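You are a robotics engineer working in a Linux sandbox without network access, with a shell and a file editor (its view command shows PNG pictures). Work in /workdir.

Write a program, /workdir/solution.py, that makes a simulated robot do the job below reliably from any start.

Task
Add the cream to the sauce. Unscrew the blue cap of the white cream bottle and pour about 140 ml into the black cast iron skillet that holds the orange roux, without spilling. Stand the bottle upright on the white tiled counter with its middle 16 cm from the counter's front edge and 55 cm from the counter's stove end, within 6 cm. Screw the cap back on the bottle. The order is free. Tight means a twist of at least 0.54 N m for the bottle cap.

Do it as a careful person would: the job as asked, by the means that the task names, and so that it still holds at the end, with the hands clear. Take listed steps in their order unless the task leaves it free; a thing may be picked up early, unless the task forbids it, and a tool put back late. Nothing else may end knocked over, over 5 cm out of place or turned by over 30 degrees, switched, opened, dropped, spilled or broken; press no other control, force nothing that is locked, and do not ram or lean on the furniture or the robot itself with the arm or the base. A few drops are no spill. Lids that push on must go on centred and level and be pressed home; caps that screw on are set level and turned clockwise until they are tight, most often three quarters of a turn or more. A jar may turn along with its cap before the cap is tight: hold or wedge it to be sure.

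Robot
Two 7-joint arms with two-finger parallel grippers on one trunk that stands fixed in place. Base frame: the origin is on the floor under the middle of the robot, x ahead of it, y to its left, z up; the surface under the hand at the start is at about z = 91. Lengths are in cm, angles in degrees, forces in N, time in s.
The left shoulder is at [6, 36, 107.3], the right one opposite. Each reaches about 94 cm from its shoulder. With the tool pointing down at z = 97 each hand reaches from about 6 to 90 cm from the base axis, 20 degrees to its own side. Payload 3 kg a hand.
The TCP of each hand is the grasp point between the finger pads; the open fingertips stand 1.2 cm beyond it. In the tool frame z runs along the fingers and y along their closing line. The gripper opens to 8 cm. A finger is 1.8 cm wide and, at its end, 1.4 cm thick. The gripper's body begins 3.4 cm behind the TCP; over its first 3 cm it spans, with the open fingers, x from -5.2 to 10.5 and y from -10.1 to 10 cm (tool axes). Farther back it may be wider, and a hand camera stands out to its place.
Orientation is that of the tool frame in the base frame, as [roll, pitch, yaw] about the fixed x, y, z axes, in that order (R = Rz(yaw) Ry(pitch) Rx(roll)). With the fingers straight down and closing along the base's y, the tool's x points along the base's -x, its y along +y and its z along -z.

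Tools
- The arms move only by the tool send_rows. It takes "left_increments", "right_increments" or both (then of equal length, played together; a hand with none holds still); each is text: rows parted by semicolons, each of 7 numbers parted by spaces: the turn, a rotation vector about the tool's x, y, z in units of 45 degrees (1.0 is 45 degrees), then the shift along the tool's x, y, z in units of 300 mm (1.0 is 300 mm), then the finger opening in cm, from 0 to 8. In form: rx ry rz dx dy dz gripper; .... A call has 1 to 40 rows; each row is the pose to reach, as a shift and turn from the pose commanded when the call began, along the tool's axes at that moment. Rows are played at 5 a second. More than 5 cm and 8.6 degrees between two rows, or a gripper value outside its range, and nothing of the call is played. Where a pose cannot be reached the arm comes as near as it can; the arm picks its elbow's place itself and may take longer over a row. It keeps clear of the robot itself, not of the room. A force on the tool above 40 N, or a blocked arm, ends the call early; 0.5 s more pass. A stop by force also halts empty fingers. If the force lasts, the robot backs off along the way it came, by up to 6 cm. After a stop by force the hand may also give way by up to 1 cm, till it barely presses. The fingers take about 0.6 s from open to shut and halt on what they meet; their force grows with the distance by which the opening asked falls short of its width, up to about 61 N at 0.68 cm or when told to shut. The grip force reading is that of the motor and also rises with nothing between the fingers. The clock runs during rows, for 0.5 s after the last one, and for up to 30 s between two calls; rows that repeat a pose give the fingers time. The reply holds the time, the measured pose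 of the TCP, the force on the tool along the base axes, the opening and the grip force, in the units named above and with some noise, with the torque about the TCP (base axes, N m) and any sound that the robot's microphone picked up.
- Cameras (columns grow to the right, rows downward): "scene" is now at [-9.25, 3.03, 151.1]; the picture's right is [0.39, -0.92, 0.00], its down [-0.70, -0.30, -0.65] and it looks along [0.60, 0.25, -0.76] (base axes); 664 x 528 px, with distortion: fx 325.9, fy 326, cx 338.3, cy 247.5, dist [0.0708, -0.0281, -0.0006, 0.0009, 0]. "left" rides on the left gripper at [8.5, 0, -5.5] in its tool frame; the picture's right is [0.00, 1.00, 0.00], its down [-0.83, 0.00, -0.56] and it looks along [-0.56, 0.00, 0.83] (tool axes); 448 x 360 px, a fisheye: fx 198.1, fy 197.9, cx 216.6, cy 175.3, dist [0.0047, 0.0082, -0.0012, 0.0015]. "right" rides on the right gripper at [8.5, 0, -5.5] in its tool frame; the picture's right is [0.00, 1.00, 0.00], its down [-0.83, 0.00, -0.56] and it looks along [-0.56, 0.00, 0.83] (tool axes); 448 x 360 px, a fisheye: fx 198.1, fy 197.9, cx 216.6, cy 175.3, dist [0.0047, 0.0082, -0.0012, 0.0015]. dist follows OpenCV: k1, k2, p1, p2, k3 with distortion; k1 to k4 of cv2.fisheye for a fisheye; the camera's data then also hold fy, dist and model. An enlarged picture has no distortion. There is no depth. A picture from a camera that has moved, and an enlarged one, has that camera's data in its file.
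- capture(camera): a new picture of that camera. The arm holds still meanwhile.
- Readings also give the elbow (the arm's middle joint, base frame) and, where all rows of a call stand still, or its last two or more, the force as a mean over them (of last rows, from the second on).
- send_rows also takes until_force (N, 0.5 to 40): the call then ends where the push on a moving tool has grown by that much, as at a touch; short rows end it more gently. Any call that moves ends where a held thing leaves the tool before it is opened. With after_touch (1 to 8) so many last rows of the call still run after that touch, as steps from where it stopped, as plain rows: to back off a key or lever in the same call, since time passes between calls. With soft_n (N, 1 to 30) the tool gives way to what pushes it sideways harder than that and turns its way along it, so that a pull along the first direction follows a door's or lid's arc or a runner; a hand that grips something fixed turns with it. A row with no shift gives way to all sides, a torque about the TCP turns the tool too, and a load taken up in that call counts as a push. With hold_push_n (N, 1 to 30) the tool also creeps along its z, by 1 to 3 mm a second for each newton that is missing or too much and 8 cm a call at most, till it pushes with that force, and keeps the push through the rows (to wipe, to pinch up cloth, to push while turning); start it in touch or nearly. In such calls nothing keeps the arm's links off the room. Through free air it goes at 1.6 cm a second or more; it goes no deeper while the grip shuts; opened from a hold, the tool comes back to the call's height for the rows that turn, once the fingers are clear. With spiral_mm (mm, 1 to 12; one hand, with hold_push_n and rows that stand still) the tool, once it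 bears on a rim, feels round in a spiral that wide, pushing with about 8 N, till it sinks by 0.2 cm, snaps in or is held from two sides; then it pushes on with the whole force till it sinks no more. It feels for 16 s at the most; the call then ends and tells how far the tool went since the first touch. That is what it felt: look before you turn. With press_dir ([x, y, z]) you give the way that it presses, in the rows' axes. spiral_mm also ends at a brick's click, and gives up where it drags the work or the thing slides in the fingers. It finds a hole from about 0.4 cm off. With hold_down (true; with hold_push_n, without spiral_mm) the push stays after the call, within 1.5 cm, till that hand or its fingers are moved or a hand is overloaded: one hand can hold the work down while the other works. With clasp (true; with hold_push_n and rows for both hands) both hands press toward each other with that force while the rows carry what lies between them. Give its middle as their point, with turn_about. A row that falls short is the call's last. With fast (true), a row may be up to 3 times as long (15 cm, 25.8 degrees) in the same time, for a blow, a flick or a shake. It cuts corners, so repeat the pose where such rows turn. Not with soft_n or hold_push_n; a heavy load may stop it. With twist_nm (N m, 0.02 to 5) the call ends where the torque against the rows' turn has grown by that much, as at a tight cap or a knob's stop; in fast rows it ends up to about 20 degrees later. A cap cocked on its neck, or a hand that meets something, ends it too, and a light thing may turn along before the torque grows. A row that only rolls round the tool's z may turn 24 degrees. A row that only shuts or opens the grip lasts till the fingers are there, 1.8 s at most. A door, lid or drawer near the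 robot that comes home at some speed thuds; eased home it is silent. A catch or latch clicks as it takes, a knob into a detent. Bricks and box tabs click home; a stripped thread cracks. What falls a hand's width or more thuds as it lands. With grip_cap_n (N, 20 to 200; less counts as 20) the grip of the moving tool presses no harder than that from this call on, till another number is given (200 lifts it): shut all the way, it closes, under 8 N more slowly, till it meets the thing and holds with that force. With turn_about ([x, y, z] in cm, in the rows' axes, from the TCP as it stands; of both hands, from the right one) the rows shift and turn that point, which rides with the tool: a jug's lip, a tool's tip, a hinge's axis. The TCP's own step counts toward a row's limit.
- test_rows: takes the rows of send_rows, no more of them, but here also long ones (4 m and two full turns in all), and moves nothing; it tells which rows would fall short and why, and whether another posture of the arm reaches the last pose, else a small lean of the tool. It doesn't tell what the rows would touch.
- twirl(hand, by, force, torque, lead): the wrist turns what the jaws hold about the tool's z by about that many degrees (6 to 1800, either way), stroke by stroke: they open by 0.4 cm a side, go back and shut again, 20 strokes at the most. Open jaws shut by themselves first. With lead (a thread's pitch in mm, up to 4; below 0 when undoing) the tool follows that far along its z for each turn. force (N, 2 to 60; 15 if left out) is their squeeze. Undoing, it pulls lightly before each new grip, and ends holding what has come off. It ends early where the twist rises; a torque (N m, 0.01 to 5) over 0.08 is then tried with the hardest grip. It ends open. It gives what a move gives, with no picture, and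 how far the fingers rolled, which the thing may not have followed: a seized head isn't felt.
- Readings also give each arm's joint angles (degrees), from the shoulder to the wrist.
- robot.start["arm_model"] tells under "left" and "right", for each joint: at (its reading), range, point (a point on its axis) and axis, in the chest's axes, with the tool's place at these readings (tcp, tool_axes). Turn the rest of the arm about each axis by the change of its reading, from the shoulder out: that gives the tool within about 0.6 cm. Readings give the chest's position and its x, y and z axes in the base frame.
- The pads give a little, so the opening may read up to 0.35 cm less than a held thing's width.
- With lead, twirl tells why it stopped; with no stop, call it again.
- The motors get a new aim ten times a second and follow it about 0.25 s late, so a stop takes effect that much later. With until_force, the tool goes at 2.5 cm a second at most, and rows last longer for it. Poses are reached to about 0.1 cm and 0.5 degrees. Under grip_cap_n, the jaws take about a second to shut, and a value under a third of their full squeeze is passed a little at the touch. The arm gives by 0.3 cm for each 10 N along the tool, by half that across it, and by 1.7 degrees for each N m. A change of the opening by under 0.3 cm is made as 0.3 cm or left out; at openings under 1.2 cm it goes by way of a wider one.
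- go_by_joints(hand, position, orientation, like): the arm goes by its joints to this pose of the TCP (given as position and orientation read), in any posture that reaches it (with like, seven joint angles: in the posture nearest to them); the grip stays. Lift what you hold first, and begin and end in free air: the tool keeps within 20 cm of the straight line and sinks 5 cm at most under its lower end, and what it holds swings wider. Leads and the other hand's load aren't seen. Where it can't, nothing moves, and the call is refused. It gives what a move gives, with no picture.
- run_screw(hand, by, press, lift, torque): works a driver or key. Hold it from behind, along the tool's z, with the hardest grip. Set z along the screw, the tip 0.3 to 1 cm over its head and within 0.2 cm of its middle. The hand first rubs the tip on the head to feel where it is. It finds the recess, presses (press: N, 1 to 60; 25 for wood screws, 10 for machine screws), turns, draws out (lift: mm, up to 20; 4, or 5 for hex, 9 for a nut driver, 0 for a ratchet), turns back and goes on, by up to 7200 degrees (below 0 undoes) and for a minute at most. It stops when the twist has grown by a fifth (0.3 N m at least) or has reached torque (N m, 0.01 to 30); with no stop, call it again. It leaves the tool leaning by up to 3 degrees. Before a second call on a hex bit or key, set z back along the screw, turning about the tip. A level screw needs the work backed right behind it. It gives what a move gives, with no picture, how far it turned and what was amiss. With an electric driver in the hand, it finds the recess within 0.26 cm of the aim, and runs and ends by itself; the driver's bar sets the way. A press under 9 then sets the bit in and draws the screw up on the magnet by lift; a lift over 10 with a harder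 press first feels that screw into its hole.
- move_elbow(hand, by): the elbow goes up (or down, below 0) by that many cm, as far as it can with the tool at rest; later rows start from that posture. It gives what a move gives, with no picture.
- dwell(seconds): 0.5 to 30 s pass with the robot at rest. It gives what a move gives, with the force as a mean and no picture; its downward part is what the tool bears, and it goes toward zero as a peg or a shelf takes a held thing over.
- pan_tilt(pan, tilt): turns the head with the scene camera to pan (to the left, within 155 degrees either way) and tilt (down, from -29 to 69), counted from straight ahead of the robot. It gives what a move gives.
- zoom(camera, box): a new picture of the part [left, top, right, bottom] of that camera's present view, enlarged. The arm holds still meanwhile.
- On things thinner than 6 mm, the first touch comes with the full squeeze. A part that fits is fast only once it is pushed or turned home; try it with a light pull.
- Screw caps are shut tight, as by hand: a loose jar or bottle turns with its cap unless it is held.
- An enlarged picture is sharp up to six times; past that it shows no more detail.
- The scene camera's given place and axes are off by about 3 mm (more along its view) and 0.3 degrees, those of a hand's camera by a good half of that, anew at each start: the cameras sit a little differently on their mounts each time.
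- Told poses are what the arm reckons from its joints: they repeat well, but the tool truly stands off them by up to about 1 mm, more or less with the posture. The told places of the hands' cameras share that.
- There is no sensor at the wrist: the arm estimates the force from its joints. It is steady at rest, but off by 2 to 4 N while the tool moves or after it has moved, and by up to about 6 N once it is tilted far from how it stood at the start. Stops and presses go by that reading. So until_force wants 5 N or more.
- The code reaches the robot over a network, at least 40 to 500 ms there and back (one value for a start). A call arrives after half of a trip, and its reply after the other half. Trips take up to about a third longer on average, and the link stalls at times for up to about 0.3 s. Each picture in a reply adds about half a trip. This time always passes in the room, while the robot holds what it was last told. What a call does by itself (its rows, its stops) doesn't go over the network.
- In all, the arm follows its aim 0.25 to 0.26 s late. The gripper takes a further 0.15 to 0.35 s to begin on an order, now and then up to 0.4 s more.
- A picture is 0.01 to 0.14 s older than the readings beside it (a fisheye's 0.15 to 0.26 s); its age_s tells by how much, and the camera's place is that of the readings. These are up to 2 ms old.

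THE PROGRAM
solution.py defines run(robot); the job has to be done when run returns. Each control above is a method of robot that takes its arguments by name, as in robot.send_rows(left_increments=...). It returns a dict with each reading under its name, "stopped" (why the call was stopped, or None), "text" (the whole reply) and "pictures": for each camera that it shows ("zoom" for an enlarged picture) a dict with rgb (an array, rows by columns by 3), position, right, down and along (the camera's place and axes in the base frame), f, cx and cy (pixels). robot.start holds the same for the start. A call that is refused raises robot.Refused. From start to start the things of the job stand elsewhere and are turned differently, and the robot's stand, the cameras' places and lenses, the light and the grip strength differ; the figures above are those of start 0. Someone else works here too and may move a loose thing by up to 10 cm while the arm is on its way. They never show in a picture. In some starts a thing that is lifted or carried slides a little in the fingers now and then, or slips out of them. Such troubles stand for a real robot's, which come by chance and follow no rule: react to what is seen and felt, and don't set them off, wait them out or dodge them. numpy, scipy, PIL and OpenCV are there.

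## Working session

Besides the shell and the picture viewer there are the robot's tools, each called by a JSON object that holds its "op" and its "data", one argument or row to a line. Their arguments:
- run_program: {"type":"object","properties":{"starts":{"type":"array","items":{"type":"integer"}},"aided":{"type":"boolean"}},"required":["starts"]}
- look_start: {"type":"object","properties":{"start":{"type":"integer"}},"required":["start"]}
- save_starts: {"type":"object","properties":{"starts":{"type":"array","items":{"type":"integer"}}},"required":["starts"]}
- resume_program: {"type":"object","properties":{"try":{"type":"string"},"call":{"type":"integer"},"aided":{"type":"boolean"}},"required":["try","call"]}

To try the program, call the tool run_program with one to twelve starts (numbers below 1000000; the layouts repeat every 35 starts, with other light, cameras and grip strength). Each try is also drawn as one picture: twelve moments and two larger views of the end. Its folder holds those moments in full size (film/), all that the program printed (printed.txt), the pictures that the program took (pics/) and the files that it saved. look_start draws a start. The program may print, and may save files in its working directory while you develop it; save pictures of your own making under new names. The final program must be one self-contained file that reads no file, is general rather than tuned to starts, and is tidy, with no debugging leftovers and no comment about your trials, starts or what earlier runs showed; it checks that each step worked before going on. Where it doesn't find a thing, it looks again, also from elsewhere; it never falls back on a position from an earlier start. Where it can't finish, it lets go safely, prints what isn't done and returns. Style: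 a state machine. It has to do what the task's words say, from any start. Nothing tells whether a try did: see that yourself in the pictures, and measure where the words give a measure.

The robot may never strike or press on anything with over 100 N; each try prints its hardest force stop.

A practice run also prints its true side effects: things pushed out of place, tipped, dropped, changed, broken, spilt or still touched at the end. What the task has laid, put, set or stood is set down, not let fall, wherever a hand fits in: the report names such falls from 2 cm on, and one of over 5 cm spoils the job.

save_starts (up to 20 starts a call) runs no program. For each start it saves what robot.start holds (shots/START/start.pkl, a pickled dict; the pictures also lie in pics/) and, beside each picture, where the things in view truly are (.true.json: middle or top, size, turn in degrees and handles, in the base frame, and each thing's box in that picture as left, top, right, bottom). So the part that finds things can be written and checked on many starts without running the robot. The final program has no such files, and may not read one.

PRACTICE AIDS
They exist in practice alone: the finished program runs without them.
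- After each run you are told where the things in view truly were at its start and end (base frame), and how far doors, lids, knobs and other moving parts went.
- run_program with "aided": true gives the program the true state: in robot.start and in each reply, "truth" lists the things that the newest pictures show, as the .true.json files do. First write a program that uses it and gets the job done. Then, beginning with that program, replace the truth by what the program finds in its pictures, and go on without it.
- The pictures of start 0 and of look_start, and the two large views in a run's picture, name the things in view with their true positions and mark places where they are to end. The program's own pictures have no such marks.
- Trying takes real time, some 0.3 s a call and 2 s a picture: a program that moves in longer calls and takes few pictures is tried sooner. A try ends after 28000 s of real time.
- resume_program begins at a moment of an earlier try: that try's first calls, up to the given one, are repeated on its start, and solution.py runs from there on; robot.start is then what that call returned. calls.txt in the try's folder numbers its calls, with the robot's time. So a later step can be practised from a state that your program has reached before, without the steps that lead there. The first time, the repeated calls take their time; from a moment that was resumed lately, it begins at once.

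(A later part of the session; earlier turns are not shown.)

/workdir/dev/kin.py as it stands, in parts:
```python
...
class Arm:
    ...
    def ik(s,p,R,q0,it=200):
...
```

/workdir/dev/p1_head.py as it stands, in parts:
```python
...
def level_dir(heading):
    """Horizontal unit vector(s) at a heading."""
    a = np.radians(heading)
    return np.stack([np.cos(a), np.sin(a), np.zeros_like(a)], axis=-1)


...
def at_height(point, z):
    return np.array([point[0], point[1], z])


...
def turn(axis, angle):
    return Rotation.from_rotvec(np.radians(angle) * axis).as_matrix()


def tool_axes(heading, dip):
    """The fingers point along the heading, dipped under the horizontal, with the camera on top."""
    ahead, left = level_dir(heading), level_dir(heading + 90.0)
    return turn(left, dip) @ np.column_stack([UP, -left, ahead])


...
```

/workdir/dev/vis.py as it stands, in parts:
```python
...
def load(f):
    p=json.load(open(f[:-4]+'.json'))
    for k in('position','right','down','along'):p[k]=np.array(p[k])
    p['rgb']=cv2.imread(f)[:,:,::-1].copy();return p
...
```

View /tmp/m.png

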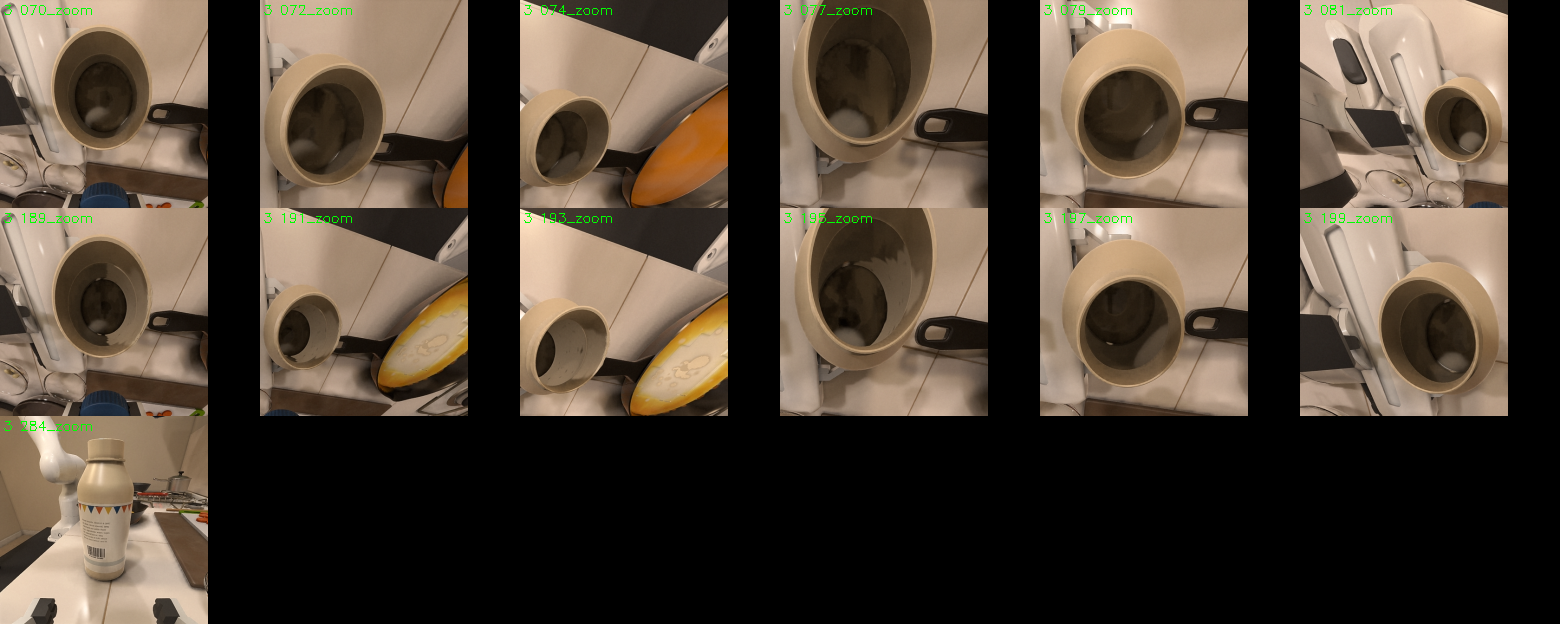

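```bash
cd /workdir && for i in 3 4 5 6 7; do echo "--- e$i"; cat dev/e$i.py; done; for r in 005 006 007; do echo "== $r"; cut -c1-170 runs/${r}_start0/printed.txt | head -36; done
```

```text
--- e3
def run(robot):
    g=Rig(robot)
    h='right'
    p,R=g.pose(h)
    def w(tag,s=2):
        r=g.call('dwell',seconds=s);print(tag,r['t'],r[h+'_mean force'],r[h+'_torque'],r[h+'_joint angles'])
    A=p+[3,0,10]
    g.move(h,A,R,step=2)
    for k in range(4):
        g.move(h,A+3*UP,R);g.move(h,A,R);w('from above')
        g.move(h,A-3*UP,R);g.move(h,A,R);w('from below')
    for k in range(2):
        g.move(h,A,aim(100,35));w('tilt')
        g.move(h,A,R);w('untilt')
        g.move(h,A+3*UP,R);g.move(h,A,R);w('from above')
        g.move(h,A-3*UP,R);g.move(h,A,R);w('from below')
    for k in range(3):w('rest',5)
    for k in range(1,6):
        g.move(h,A+.3*k*UP,R);w('creep')
--- e4
def run(robot):
    g=Rig(robot)
    h='right'
    p,R=g.pose('left');g.move('left',[45,35,128],R)
    g.scene=g.cap('scene')
    p,R=g.pose(h)
    lip=np.array([18.1-7.96,0,.55+2.0])
    pan=np.array([30.2,14.2,0]);yaw=125;fw=aim(yaw,0)[:,2]
    def pose(t):
        R=aim(yaw,t);a=np.radians(t)
        L=pan-2*fw+UP*(97.5+18.1*np.cos(a)+1.75*np.sin(a))
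        return L-R@lip,R
    g.move(h,p+8*UP,R,step=3)
    g.move(h,*pose(40),step=3,turn=5);g.show('40',h)
    for t in range(48,76,3):
        g.play(h,g.line(h,*pose(t),turn=4.6));t0=g.last['t'];f=[g.last[h+'_contact_force'][2]]
        for k in range(3):
            r=g.call('dwell',seconds=1);f.append((round(r['t']-t0,1),r[h+'_mean force'][2]))
            if k==0:g.zoomat(pan+UP*101,75)
        print(t,round(np.degrees(np.arccos(g.pose(h)[1][2,0])),2),t0,f,g.truth('crema bottle')['tilt'],g.last[h+'_joint angles'][6])
    for k in range(5):
        r=g.call('dwell',seconds=2);print(r['t'],r[h+'_mean force'])
    g.zoomat(pan+UP*101,75)
    g.move(h,*pose(40),turn=5);g.zoomat(pan+UP*95,75)
--- e5
def run(robot):
    g=Rig(robot)
    h='right'
    g.scene=g.cap('scene')
    lip=np.array([18.1-7.96,0,.55+2.0])
    pan=np.array([30.2,14.2,0]);yaw=125;fw=aim(yaw,0)[:,2]
    def pose(t):
        R=aim(yaw,t);a=np.radians(t)
        L=pan-2*fw+UP*(97.5+max(0,18.1*np.cos(a))+1.75*np.sin(a))
        return L-R@lip,R
    for t in [77,79,81,83,85]:
        g.play(h,[pose(t)]);t0=g.last['t'];f=[g.last[h+'_contact_force'][2]]
        for k in range(5):
            r=g.call('dwell',seconds=.5 if k<3 else 1);f.append((round(r['t']-t0,1),r[h+'_mean force'][2]))
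            if k in(0,4):g.zoomat(pan+UP*98,70)
        print(t,round(np.degrees(np.arccos(g.pose(h)[1][2,0])),2),t0,f,g.truth('crema bottle')['tilt'],g.last[h+'_joint angles'][6])
    g.move(h,*pose(40),turn=5);g.zoomat(pan+UP*95,75)
--- e6
def run(robot):
    g=Rig(robot)
    h='right'
    p,R=g.pose(h)
    for k in range(6):
        g.play(h,[(p+.3*UP,R)])
        a=g.call('dwell',seconds=1)
        o=g.jaws(h,8,n=1)
        b=g.call('dwell',seconds=1)
        print(k,a['t'],np.array(b[h+'_mean force'])-a[h+'_mean force'],np.array(b[h+'_torque'])-a[h+'_torque'],a[h+'_mean force'],o[h+'_contact_force'],a[h+'_position'],b[h+'_position'],g.truth('crema bottle')['centre'])
        g.play(h,[(p,R)])
        g.jaws(h,0,n=1)
--- e7
def run(robot):
    g=Rig(robot)
    h='left'
    p,R=g.pose('right');mouth=p+.55*R[:,2];mouth[2]=109.1
    D=aim(190,90)
    for ht,ang in [(10,30),(10,22),(10,15),(10,8),(5,20)]:
        cam=mouth+ht*UP+D[:,0]*ht*np.tan(np.radians(ang))
        if ht==5:
            D=aim(190,110)
            g.move(h,cam-D@[8.5,0,-5.5]+4*UP,D)
        g.move(h,cam-D@[8.5,0,-5.5],D);g.show('look',h)
        hzoom(g,h,mouth,2.8)
    g.cap(h)
== 005
dict_keys(['stopped', 'text', 't', 'left_position', 'left_orientation', 'left_contact_force', 'left_mean force', 'left_torque', 'left_width', 'left_grasp_force', 'left_jo
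{'name': 'bottle cap', 'centre': [31.3, -10.4, 108.7], 'size': [4.8, 4.8, 1.5], 'yaw': -25.0, 'tilt': 0, 'foot_top_z': [107.9, 109.4]}
pre t 45.3 left [31.21, -10.37, 116.57] [179.9, 0.0, 180.0] F [0.1, 2.5, 1.3] T [0.04, 0.05, -0.05] w 7.99 0.0 q [22.8, -7.8, 36.5, 111.7, 4.7, 74.8, 57.8]
at t 47.5 left [31.28, -10.6, 109.42] [-178.6, 0.4, 179.9] F [-3.0, -0.1, 16.1] T [-0.36, -0.15, -0.07] w 7.99 0.0 q [23.2, -5.9, 37.1, 120.9, 4.4, 62.5, 58.1]
STOPPED twirl it has come off its thread and is still held
  [ twirl ] ['fingers rolled: -400.0', 'strokes: 3', 'stopped: it has come off its thread and is still held']
t: 84.8
left_position: [31.17, -10.38, 110.19]
left_orientation: [180.0, 0.2, -140.6]
left_contact_force: [-1.9, -0.5, -1.5]
left_torque: [0.16, -0.15, 0.18]
left_width: 4.66
left_grasp_force: 28.3
left_joint angles: [23.4, -5.9, 37.0, 119.3, 3.6, 65.5, 98.2]
left_elbow: [7.11, 30.11, 139.41]
right_position: [31.32, -10.93, 98.95]
right_orientation: [-120.5, -90.0, 40.4]
right_contact_force: [-0.9, 3.8, -1.1]
right_torque: [0.1, -0.37, -0.11]
right_width: 7.34
right_grasp_force: 60.9
right_joint angles: [12.9, -7.6, -3.8, 165.7, 89.1, 89.7, 22.0]
right_elbow: [9.99, -35.59, 139.69]
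chest position: [-0.0, 0.0, 107.3]
chest axes: [[1.0, 0.0, 0.0], [0.0, 1.0, 0.0], [0.0, 0.0, 1.0]]
head pan, tilt: [0.1, 45.0]
fingers rolled: -400.0
strokes: 3
stopped: it has come off its thread and is still held
tw t 84.8 left [31.17, -10.38, 110.19] [180.0, 0.2, -140.6] F [-1.9, -0.5, -1.5] T [0.16, -0.15, 0.18] w 4.66 28.3 q [23.4, -5.9, 37.0, 119.3, 3.6, 65.5, 98.2]
tw t 84.8 right [31.32, -10.93, 98.95] [-120.5, -90.0, 40.4] F [-0.9, 3.8, -1.1] T [0.1, -0.37, -0.11] w 7.34 60.9 q [12.9, -7.6, -3.8, 165.7, 89.1, 89.7, 22.0]
{'name': 'bottle cap', 'centre': [31.2, -10.4, 109.6], 'size': [4.8, 4.8, 1.5], 'yaw': 13.0, 'tilt': 0, 'foot_top_z': [108.8, 110.3]} {'name': 'crema bottle', 'centre': [
up t 87.5 left [31.23, -10.32, 114.21] [-180.0, 0.2, -140.5] F [0.5, 1.9, -0.7] T [0.06, 0.29, -0.04] w 4.66 30.6 q [23.2, -7.3, 36.5, 114.7, 4.4, 71.3, 97.6]
{'name': 'bottle cap', 'centre': [31.2, -10.4, 113.6], 'size': [4.8, 4.8, 1.5], 'yaw': 13.0, 'tilt': 0, 'foot_top_z': [112.8, 114.3]} {'name': 'crema bottle', 'centre': [
up t 89.8 left [39.17, -10.41, 122.18] [-180.0, 0.2, -140.5] F [-1.6, 0.1, 1.8] T [0.15, 0.05, 0.07] w 4.66 30.1 q [20.9, 2.2, 34.4, 94.1, -1.5, 84.2, 94.9]
up t 92.4 left [49.15, 9.68, 122.25] [-180.0, 0.2, -140.5] F [0.3, 0.0, 1.0] T [0.09, 0.12, 0.09] w 4.66 29.6 q [9.9, -10.7, 19.5, 107.6, 3.4, 82.5, 68.0]
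== 006
from above 99.2 [0.6, 2.99, -3.52] [-0.32, -0.32, -0.02] [12.4, -22.8, -4.1, 162.4, 87.9, 89.5, 40.5]
from below 103.7 [0.0, 3.26, -4.32] [-0.14, -0.24, -0.08] [12.4, -23.1, -4.0, 162.6, 88.0, 89.1, 40.7]
from above 108.6 [-1.23, 2.97, -3.85] [-0.11, -0.27, -0.29] [12.6, -22.6, -4.4, 162.3, 87.7, 89.7, 40.5]
from below 113.3 [0.26, 2.31, -5.14] [-0.16, -0.36, -0.07] [12.6, -23.1, -4.3, 162.6, 88.1, 89.2, 40.4]
from above 118.0 [1.66, 3.06, -4.12] [-0.14, -0.24, 0.06] [12.7, -23.1, -4.5, 162.6, 87.9, 89.2, 40.4]
from below 122.4 [0.67, 2.45, -5.95] [-0.02, -0.26, -0.14] [12.8, -22.6, -4.5, 162.3, 87.6, 89.5, 40.4]
from above 127.1 [-0.56, 3.88, -4.98] [0.0, -0.35, -0.2] [12.9, -22.8, -4.7, 162.4, 88.0, 89.4, 40.4]
from below 131.8 [-1.0, 2.82, -6.32] [0.1, -0.27, -0.2] [12.9, -23.0, -4.7, 162.7, 88.0, 89.3, 40.2]
tilt 136.6 [-0.13, 1.19, -4.77] [-0.18, -0.22, -0.18] [10.2, -36.3, 9.3, 158.4, 67.2, 69.3, 64.7]
untilt 141.4 [0.75, 3.65, -4.38] [-0.11, -0.35, 0.0] [13.8, -23.0, -5.5, 162.6, 87.9, 89.0, 40.3]
from above 146.2 [0.57, 3.07, -2.43] [-0.3, -0.39, -0.08] [13.8, -22.7, -5.7, 162.2, 87.3, 89.2, 40.4]
from below 151.0 [0.77, 3.34, -5.19] [-0.1, -0.2, -0.12] [13.9, -22.9, -5.5, 162.5, 87.8, 88.7, 40.4]
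tilt 155.8 [-0.22, 0.46, -4.98] [0.1, -0.2, -0.24] [11.1, -36.8, 8.7, 158.9, 67.4, 68.5, 64.9]
untilt 160.6 [-0.32, 1.36, -5.81] [0.04, -0.28, -0.13] [14.7, -22.7, -6.4, 162.3, 87.1, 88.9, 40.6]
from above 165.3 [1.01, 2.68, -3.7] [-0.14, -0.36, -0.06] [14.7, -22.6, -6.6, 162.2, 87.1, 89.1, 40.7]
from below 169.8 [1.28, 1.65, -5.1] [-0.09, -0.27, -0.02] [14.8, -23.1, -6.4, 162.6, 87.5, 88.5, 40.3]
rest 175.6 [1.27, 1.64, -5.07] [-0.09, -0.28, -0.01] [14.8, -23.1, -6.4, 162.6, 87.5, 88.5, 40.3]
rest 181.2 [1.29, 1.61, -5.07] [-0.09, -0.27, -0.02] [14.8, -23.1, -6.4, 162.6, 87.5, 88.5, 40.3]
rest 186.9 [1.33, 1.59, -5.07] [-0.09, -0.27, -0.01] [14.8, -23.1, -6.4, 162.6, 87.5, 88.5, 40.3]
creep 190.5 [1.53, 2.29, -5.68] [-0.03, -0.26, -0.04] [14.7, -23.8, -6.4, 162.6, 87.5, 88.4, 41.0]
creep 194.1 [-0.29, 2.67, -4.88] [-0.05, -0.26, -0.27] [14.8, -23.4, -6.6, 162.2, 87.3, 89.2, 41.4]
creep 197.7 [-0.48, 2.3, -4.44] [-0.15, -0.33, -0.26] [14.7, -24.6, -6.3, 162.3, 87.4, 88.3, 42.1]
creep 201.3 [1.11, 1.8, -5.96] [0.02, -0.31, -0.01] [14.7, -24.8, -6.5, 162.5, 87.6, 88.7, 42.6]
creep 204.9 [0.18, 2.46, -5.99] [0.02, -0.27, -0.11] [14.8, -25.1, -6.4, 162.0, 87.3, 88.8, 43.0]
== 007
40 t 100.6 right [36.33, 5.62, 106.45] [179.9, -50.1, 124.9] F [-0.3, 1.3, -5.6] T [-0.01, -0.1, -0.23] w 7.34 60.5 q [21.4, -5.3, 18.0, 132.1, 59.7, 65.1, 61.5]
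48 48.1 101.9 [-4.9, (1.7, -4.95), (3.7, -4.96), (5.4, -4.97)] 48 66.7
51 51.1 108.2 [-5.5, (1.7, -5.36), (3.6, -5.37), (5.3, -5.39)] 51 68.7
54 53.8 114.4 [-4.0, (1.7, -4.01), (3.8, -4.01), (5.4, -4.02)] 54 70.7
57 57.0 121.0 [-4.6, (1.6, -4.53), (3.6, -4.47), (5.3, -4.46)] 57 73.5
60 60.0 127.4 [-5.9, (1.7, -5.42), (3.7, -5.43), (5.5, -5.45)] 60 75.8
63 62.8 133.7 [-5.1, (1.7, -5.19), (3.7, -5.16), (5.4, -5.17)] 63 78.0
66 66.3 140.2 [-6.3, (1.7, -6.25), (3.7, -6.27), (5.4, -6.28)] 66 80.7
69 69.1 146.5 [-5.0, (1.7, -4.99), (3.6, -4.96), (5.3, -4.95)] 69 83.5
72 71.9 152.7 [-4.0, (1.7, -4.05), (3.7, -4.05), (5.4, -4.07)] 72 86.3
75 74.9 159.2 [-4.0, (1.7, -4.01), (3.7, -4.02), (5.4, -3.97)] 75 88.7
167.3 [-0.14, 1.74, -3.96]
170.0 [-0.17, 1.72, -3.95]
172.7 [-0.18, 1.71, -3.92]
175.3 [-0.19, 1.72, -3.93]
178.0 [-0.18, 1.71, -3.93]
```

```bash
cd /workdir && for r in 008 009; do echo "== $r"; cut -c1-250 runs/${r}_start0/printed.txt | head -12; done; grep -h "twirl" -A4 runs/014_start2/log.txt runs/014_start7/log.txt | cut -c1-190; grep -A14 "STATE recap" runs/014_start2/log.txt | cut -c1-200 | tail -9
```

```text
== 008
77 76.9 160.3 [-4.5, (1.2, -4.42), (2.7, -4.4), (3.9, -4.36), (5.6, -4.33), (7.3, -4.35)] 77 90.9
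79 79.0 168.7 [-3.4, (1.2, -4.06), (2.7, -3.98), (3.9, -3.97), (5.6, -3.98), (7.3, -3.97)] 79 93.4
81 81.1 177.2 [-3.1, (1.2, -3.23), (2.7, -3.1), (3.9, -3.08), (5.6, -3.09), (7.3, -3.09)] 81 95.7
83 83.1 185.7 [-3.9, (1.2, -4.14), (2.6, -4.14), (3.8, -4.16), (5.5, -4.16), (7.2, -4.14)] 83 97.6
85 85.0 194.2 [-3.6, (1.2, -3.63), (2.8, -3.6), (4.0, -3.57), (5.7, -3.55), (7.4, -3.54)] 85 99.6
== 009
0 95.0 [ 0.96 -1.74  3.1 ] [ 0.07 -0.01  0.14] [0.22, 4.38, -3.87] [1.3, 2.7, -0.8] [31.33, -10.93, 99.21] [31.35, -10.94, 99.28] [31.2, -10.5, 100.0]
1 103.1 [1.26 1.33 2.67] [ 0.09 -0.06  0.13] [-0.76, 2.21, -4.5] [0.5, 3.6, -1.8] [31.29, -10.94, 99.2] [31.32, -10.95, 99.24] [31.2, -10.4, 100.0]
2 111.5 [-0.52 -1.32  3.28] [ 0.11  0.   -0.15] [0.5, 4.23, -4.33] [-0.1, 2.8, -1.1] [31.33, -10.95, 99.2] [31.34, -10.97, 99.32] [31.2, -10.4, 100.0]
3 119.6 [0.35 0.98 4.48] [0.   0.07 0.06] [-0.4, 2.98, -5.04] [-0.1, 4.0, -0.6] [31.32, -10.97, 99.17] [31.32, -10.97, 99.29] [31.2, -10.5, 100.0]
4 127.9 [-0.19  0.08  3.82] [ 0.07 -0.03 -0.03] [0.34, 2.75, -5.1] [0.2, 2.9, -1.3] [31.33, -10.96, 99.21] [31.33, -10.98, 99.25] [31.2, -10.4, 100.0]
5 136.2 [0.06 1.24 4.41] [0.02 0.   0.04] [-0.5, 1.82, -5.75] [-0.5, 3.0, -1.3] [31.34, -10.87, 99.2] [31.34, -10.87, 99.2] [31.2, -10.4, 100.0]
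  #28 twirl t=88.7 wall=81 {'hand': 'left', 'by': -900, 'force': 30, 'torque': 2.5, 'lead': -3}
       left [37.34, -16.42, 109.93] z [ 0. -0. -1.] F [-2.9, 1.7, -0.3] T [-0.44, -0.19, -0.57] w 4.67 30.5 q [ 30  11  31 102  -6  68  93] el [ 15.  26. 137.]
       right [37.43, -16.7, 97.59] z [-0.17  0.99  0.  ] F [1.7, -2.7, 1.9] T [-0.51, -0.11, 0.3] w 7.36 62.3 q [  4   3  -7 155  78  95  21] el [ 16. -36. 138.]
       !! ['fingers rolled: -380.0', 'strokes: 3', 'stopped: it has come off its thread and is still held']
  #29 send_rows t=91.5 wall=10 {'until_force': 12, 'grip_cap_n': 30}
--
  #67 twirl t=186.6 wall=66 {'hand': 'left', 'by': 720, 'force': 18, 'torque': 0.8, 'lead': 3}
       left [37.15, -16.42, 109.1] z [-0.    0.01 -1.  ] F [0.1, -0.1, 1.0] T [-0.11, 0.22, -0.17] w 7.11 0.0 q [ 14  15  50 102 -12  69 -76] el [ 17.  27. 136.]
       right [37.3, -16.72, 97.92] z [-0.17  0.99 -0.  ] F [1.8, -2.2, 0.1] T [-0.22, -0.06, 0.13] w 7.34 61.3 q [  4   2  -7 156  78  95  22] el [ 16. -36. 138.]
       !! ['fingers rolled: 243.0', 'strokes: 4', 'stopped: the twist at the wrist rose to the torque asked for']
STATE withdraw 03:23:19 t 186.6 {'cap': array([ 37.42, -16.26, 108.67]), 'mouth_in_hand': array([11.64,  0.  ,  0.45]), 'cap_in_hand': array([-0.09,  0.13, -0.  ]), 'full': 340.71, 'left_ove
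--
  #26 twirl t=92.2 wall=84 {'hand': 'left', 'by': -900, 'force': 30, 'torque': 2.5, 'lead': -3}
       left [38.44, -9.14, 109.88] z [ 0.    0.01 -1.  ] F [0.9, -0.3, -0.1] T [0.1, 0.01, -0.01] w 4.68 27.3 q [ 26   0  28 114  -1  66  93] el [ 11.  29. 139.]
       right [38.59, -9.46, 97.54] z [-0.18  0.98 -0.  ] F [1.4, -1.4, 0.3] T [0.32, 0.28, 0.22] w 7.3 61.3 q [ 10   6   0 152  89  90  22] el [ 17. -34. 138.]
       !! ['fingers rolled: -390.0', 'strokes: 3', 'stopped: it has come off its thread and is still held']
  #27 send_rows t=95.1 wall=11 {'until_force': 12, 'grip_cap_n': 30}
  #67 twirl t=186.6 wall=66 {'hand': 'left', 'by': 720, 'force': 18, 'torque': 0.8, 'lead': 3}
       left [37.15, -16.42, 109.1] z [-0.    0.01 -1.  ] F [0.1, -0.1, 1.0] T [-0.11, 0.22, -0.17] w 7.11 0.0 q [ 14  15  50 102 -12  69 -76] el [ 17.  27. 136.]
       right [37.3, -16.72, 97.92] z [-0.17  0.99 -0.  ] F [1.8, -2.2, 0.1] T [-0.22, -0.06, 0.13] w 7.34 61.3 q [  4   2  -7 156  78  95  22] el [ 16. -36. 138.]
       !! ['fingers rolled: 243.0', 'strokes: 4', 'stopped: the twist at the wrist rose to the torque asked for']
STATE withdraw 03:23:19 t 186.6 {'cap': array([ 37.42, -16.26, 108.67]), 'mouth_in_hand': array([11.64,  0.  ,  0.45]), 'cap_in_hand': array([-0.09,  0.13, -0.  ]), 'full': 340.71, 'left_over': 207.72
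  #68 send_rows t=192.4 wall=16 {}
       left [41.95, 36.04, 123.96] z [ 0. -0. -1.] F [-1.1, 1.3, 2.0] T [-0.27, 0.01, -0.28] w 7.11 0.0 q [-28 -38  19 127  12  90  -3] el [ -4.  27. 137.]
  #69 send_rows t=194.0 wall=4 {}
       right [37.3, -16.73, 97.92] z [-0.17  0.99 -0.  ] F [0.2, -3.3, 2.2] T [-0.12, 0.0, 0.0] w 8.01 0.1 q [  4   2  -7 156  78  95  22] el [ 15. -36. 138.]
```

```bash
cd /workdir/dev && cat > t15.py <<'E'
from kin import *
from p1_head import *
import json,glob
np.set_printoptions(precision=0,suppress=True,linewidth=200)
for s in range(0,35,3):
    st=pickle.load(open(f'../shots/{s}/start.pkl','rb'))
    R=Arm(st,'right')
    if s==0: print(R.rng.T, Arm(st,'left').rng.T)
    T=json.load(open(glob.glob(f'../shots/{s}/pics/*scene.true.json')[0]))
    T=T if isinstance(T,list) else T.get('things',T)
    pan=np.array([t for t in T if t['name']=='cast iron skillet'][0]['centre'])
    q=[0,-8,-10,156,72,100,31];out=[]
    for t in (0,50,100):
        A=turn(level_dir(80.),-t)@tool_axes(80.,0.)
        p=at_height(pan,104.)-16.2*level_dir(170.)-3.4*level_dir(80.)
        q,e,er=R.ik(p,A,q);out.append((q,round(e+er,1).item()))
    print(s,pan,out[0],out[2],st['left_position'],st['right_position'])
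E
python3 t15.py
```

```text
[[-164.  -99. -164.    6. -164.  -33. -209.]
 [ 164.   99.  164.  174.  164.  179.  119.]] [[-164.  -99. -164.    6. -164.  -33. -209.]
 [ 164.   99.  164.  174.  164.  179.  119.]]
0 [29. 21. 94.] (array([ 27.,  11.,  18., 131., 137.,  58.,  23.]), 0.0) (array([ 33.,  10.,  12., 131., 137.,  58., -77.]), 0.0) [52.29, 25.03, 127.41] [49.17, -19.23, 133.21]
3 [30. 16. 94.] (array([ 24.,   6.,  16., 138., 133.,  62.,  25.]), 0.0) (array([ 27.,   6.,  12., 138., 133.,  62., -75.]), 0.0) [50.56, 30.08, 129.83] [55.92, -18.12, 126.6]
6 [33. 21. 94.] (array([ 26.,  15.,  16., 125., 133.,  57.,  25.]), 0.0) (array([ 33.,  14.,   9., 126., 133.,  58., -74.]), 0.0) [58.35, 25.69, 129.48] [47.01, -12.14, 127.46]
9 [27. 16. 94.] (array([ 25.,   4.,  17., 140., 136.,  62.,  23.]), 0.0) (array([ 27.,   4.,  15., 140., 136.,  62., -77.]), 0.0) [43.38, 21.62, 124.46] [50.22, -15.76, 132.16]
12 [33. 13. 94.] (array([ 21.,   7.,  12., 137., 127.,  65.,  27.]), 0.0) (array([ 24.,   7.,   9., 137., 127.,  65., -72.]), 0.0) [45.73, 16.2, 132.17] [47.62, -21.56, 126.51]
15 [35. 16. 94.] (array([ 23.,  12.,  13., 130., 128.,  62.,  28.]), 0.0) (array([ 28.,  11.,   8., 130., 128.,  63., -72.]), 0.0) [46.98, 12.06, 134.07] [49.89, -28.73, 132.71]
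18 [33. 12. 94.] (array([ 21.,   6.,  12., 138., 126.,  65.,  28.]), 0.0) (array([ 24.,   6.,   9., 138., 127.,  66., -72.]), 0.0) [52.89, 15.05, 125.77] [50.92, -28.91, 123.54]
21 [36. 11. 94.] (array([ 20.,   9.,  10., 134., 123.,  66.,  29.]), 0.0) (array([ 23.,   9.,   7., 134., 123.,  66., -70.]), 0.0) [45.96, 15.5, 127.4] [48.65, -25.03, 125.12]
24 [36. 23. 94.] (array([ 27.,  20.,  15., 118., 131.,  55.,  27.]), 0.0) (array([ 35.,  19.,   6., 119., 132.,  57., -71.]), 0.0) [50.67, 18.64, 130.52] [50.73, -23.61, 130.18]
27 [36. 18. 94.] (array([ 24.,  16.,  13., 124., 128.,  59.,  28.]), 0.0) (array([ 31.,  16.,   7., 124., 129.,  61., -71.]), 0.0) [50.22, 20.96, 134.03] [45.77, -16.21, 129.69]
30 [36. 18. 94.] (array([ 24.,  16.,  13., 124., 128.,  59.,  28.]), 0.0) (array([ 31.,  16.,   7., 124., 129.,  61., -71.]), 0.0) [45.83, 16.04, 132.91] [48.64, -23.18, 134.29]
33 [36. 18. 94.] (array([ 24.,  16.,  13., 124., 128.,  59.,  28.]), 0.0) (array([ 31.,  16.,   7., 124., 129.,  61., -71.]), 0.0) [46.56, 13.62, 130.04] [57.39, -25.44, 130.32]
```

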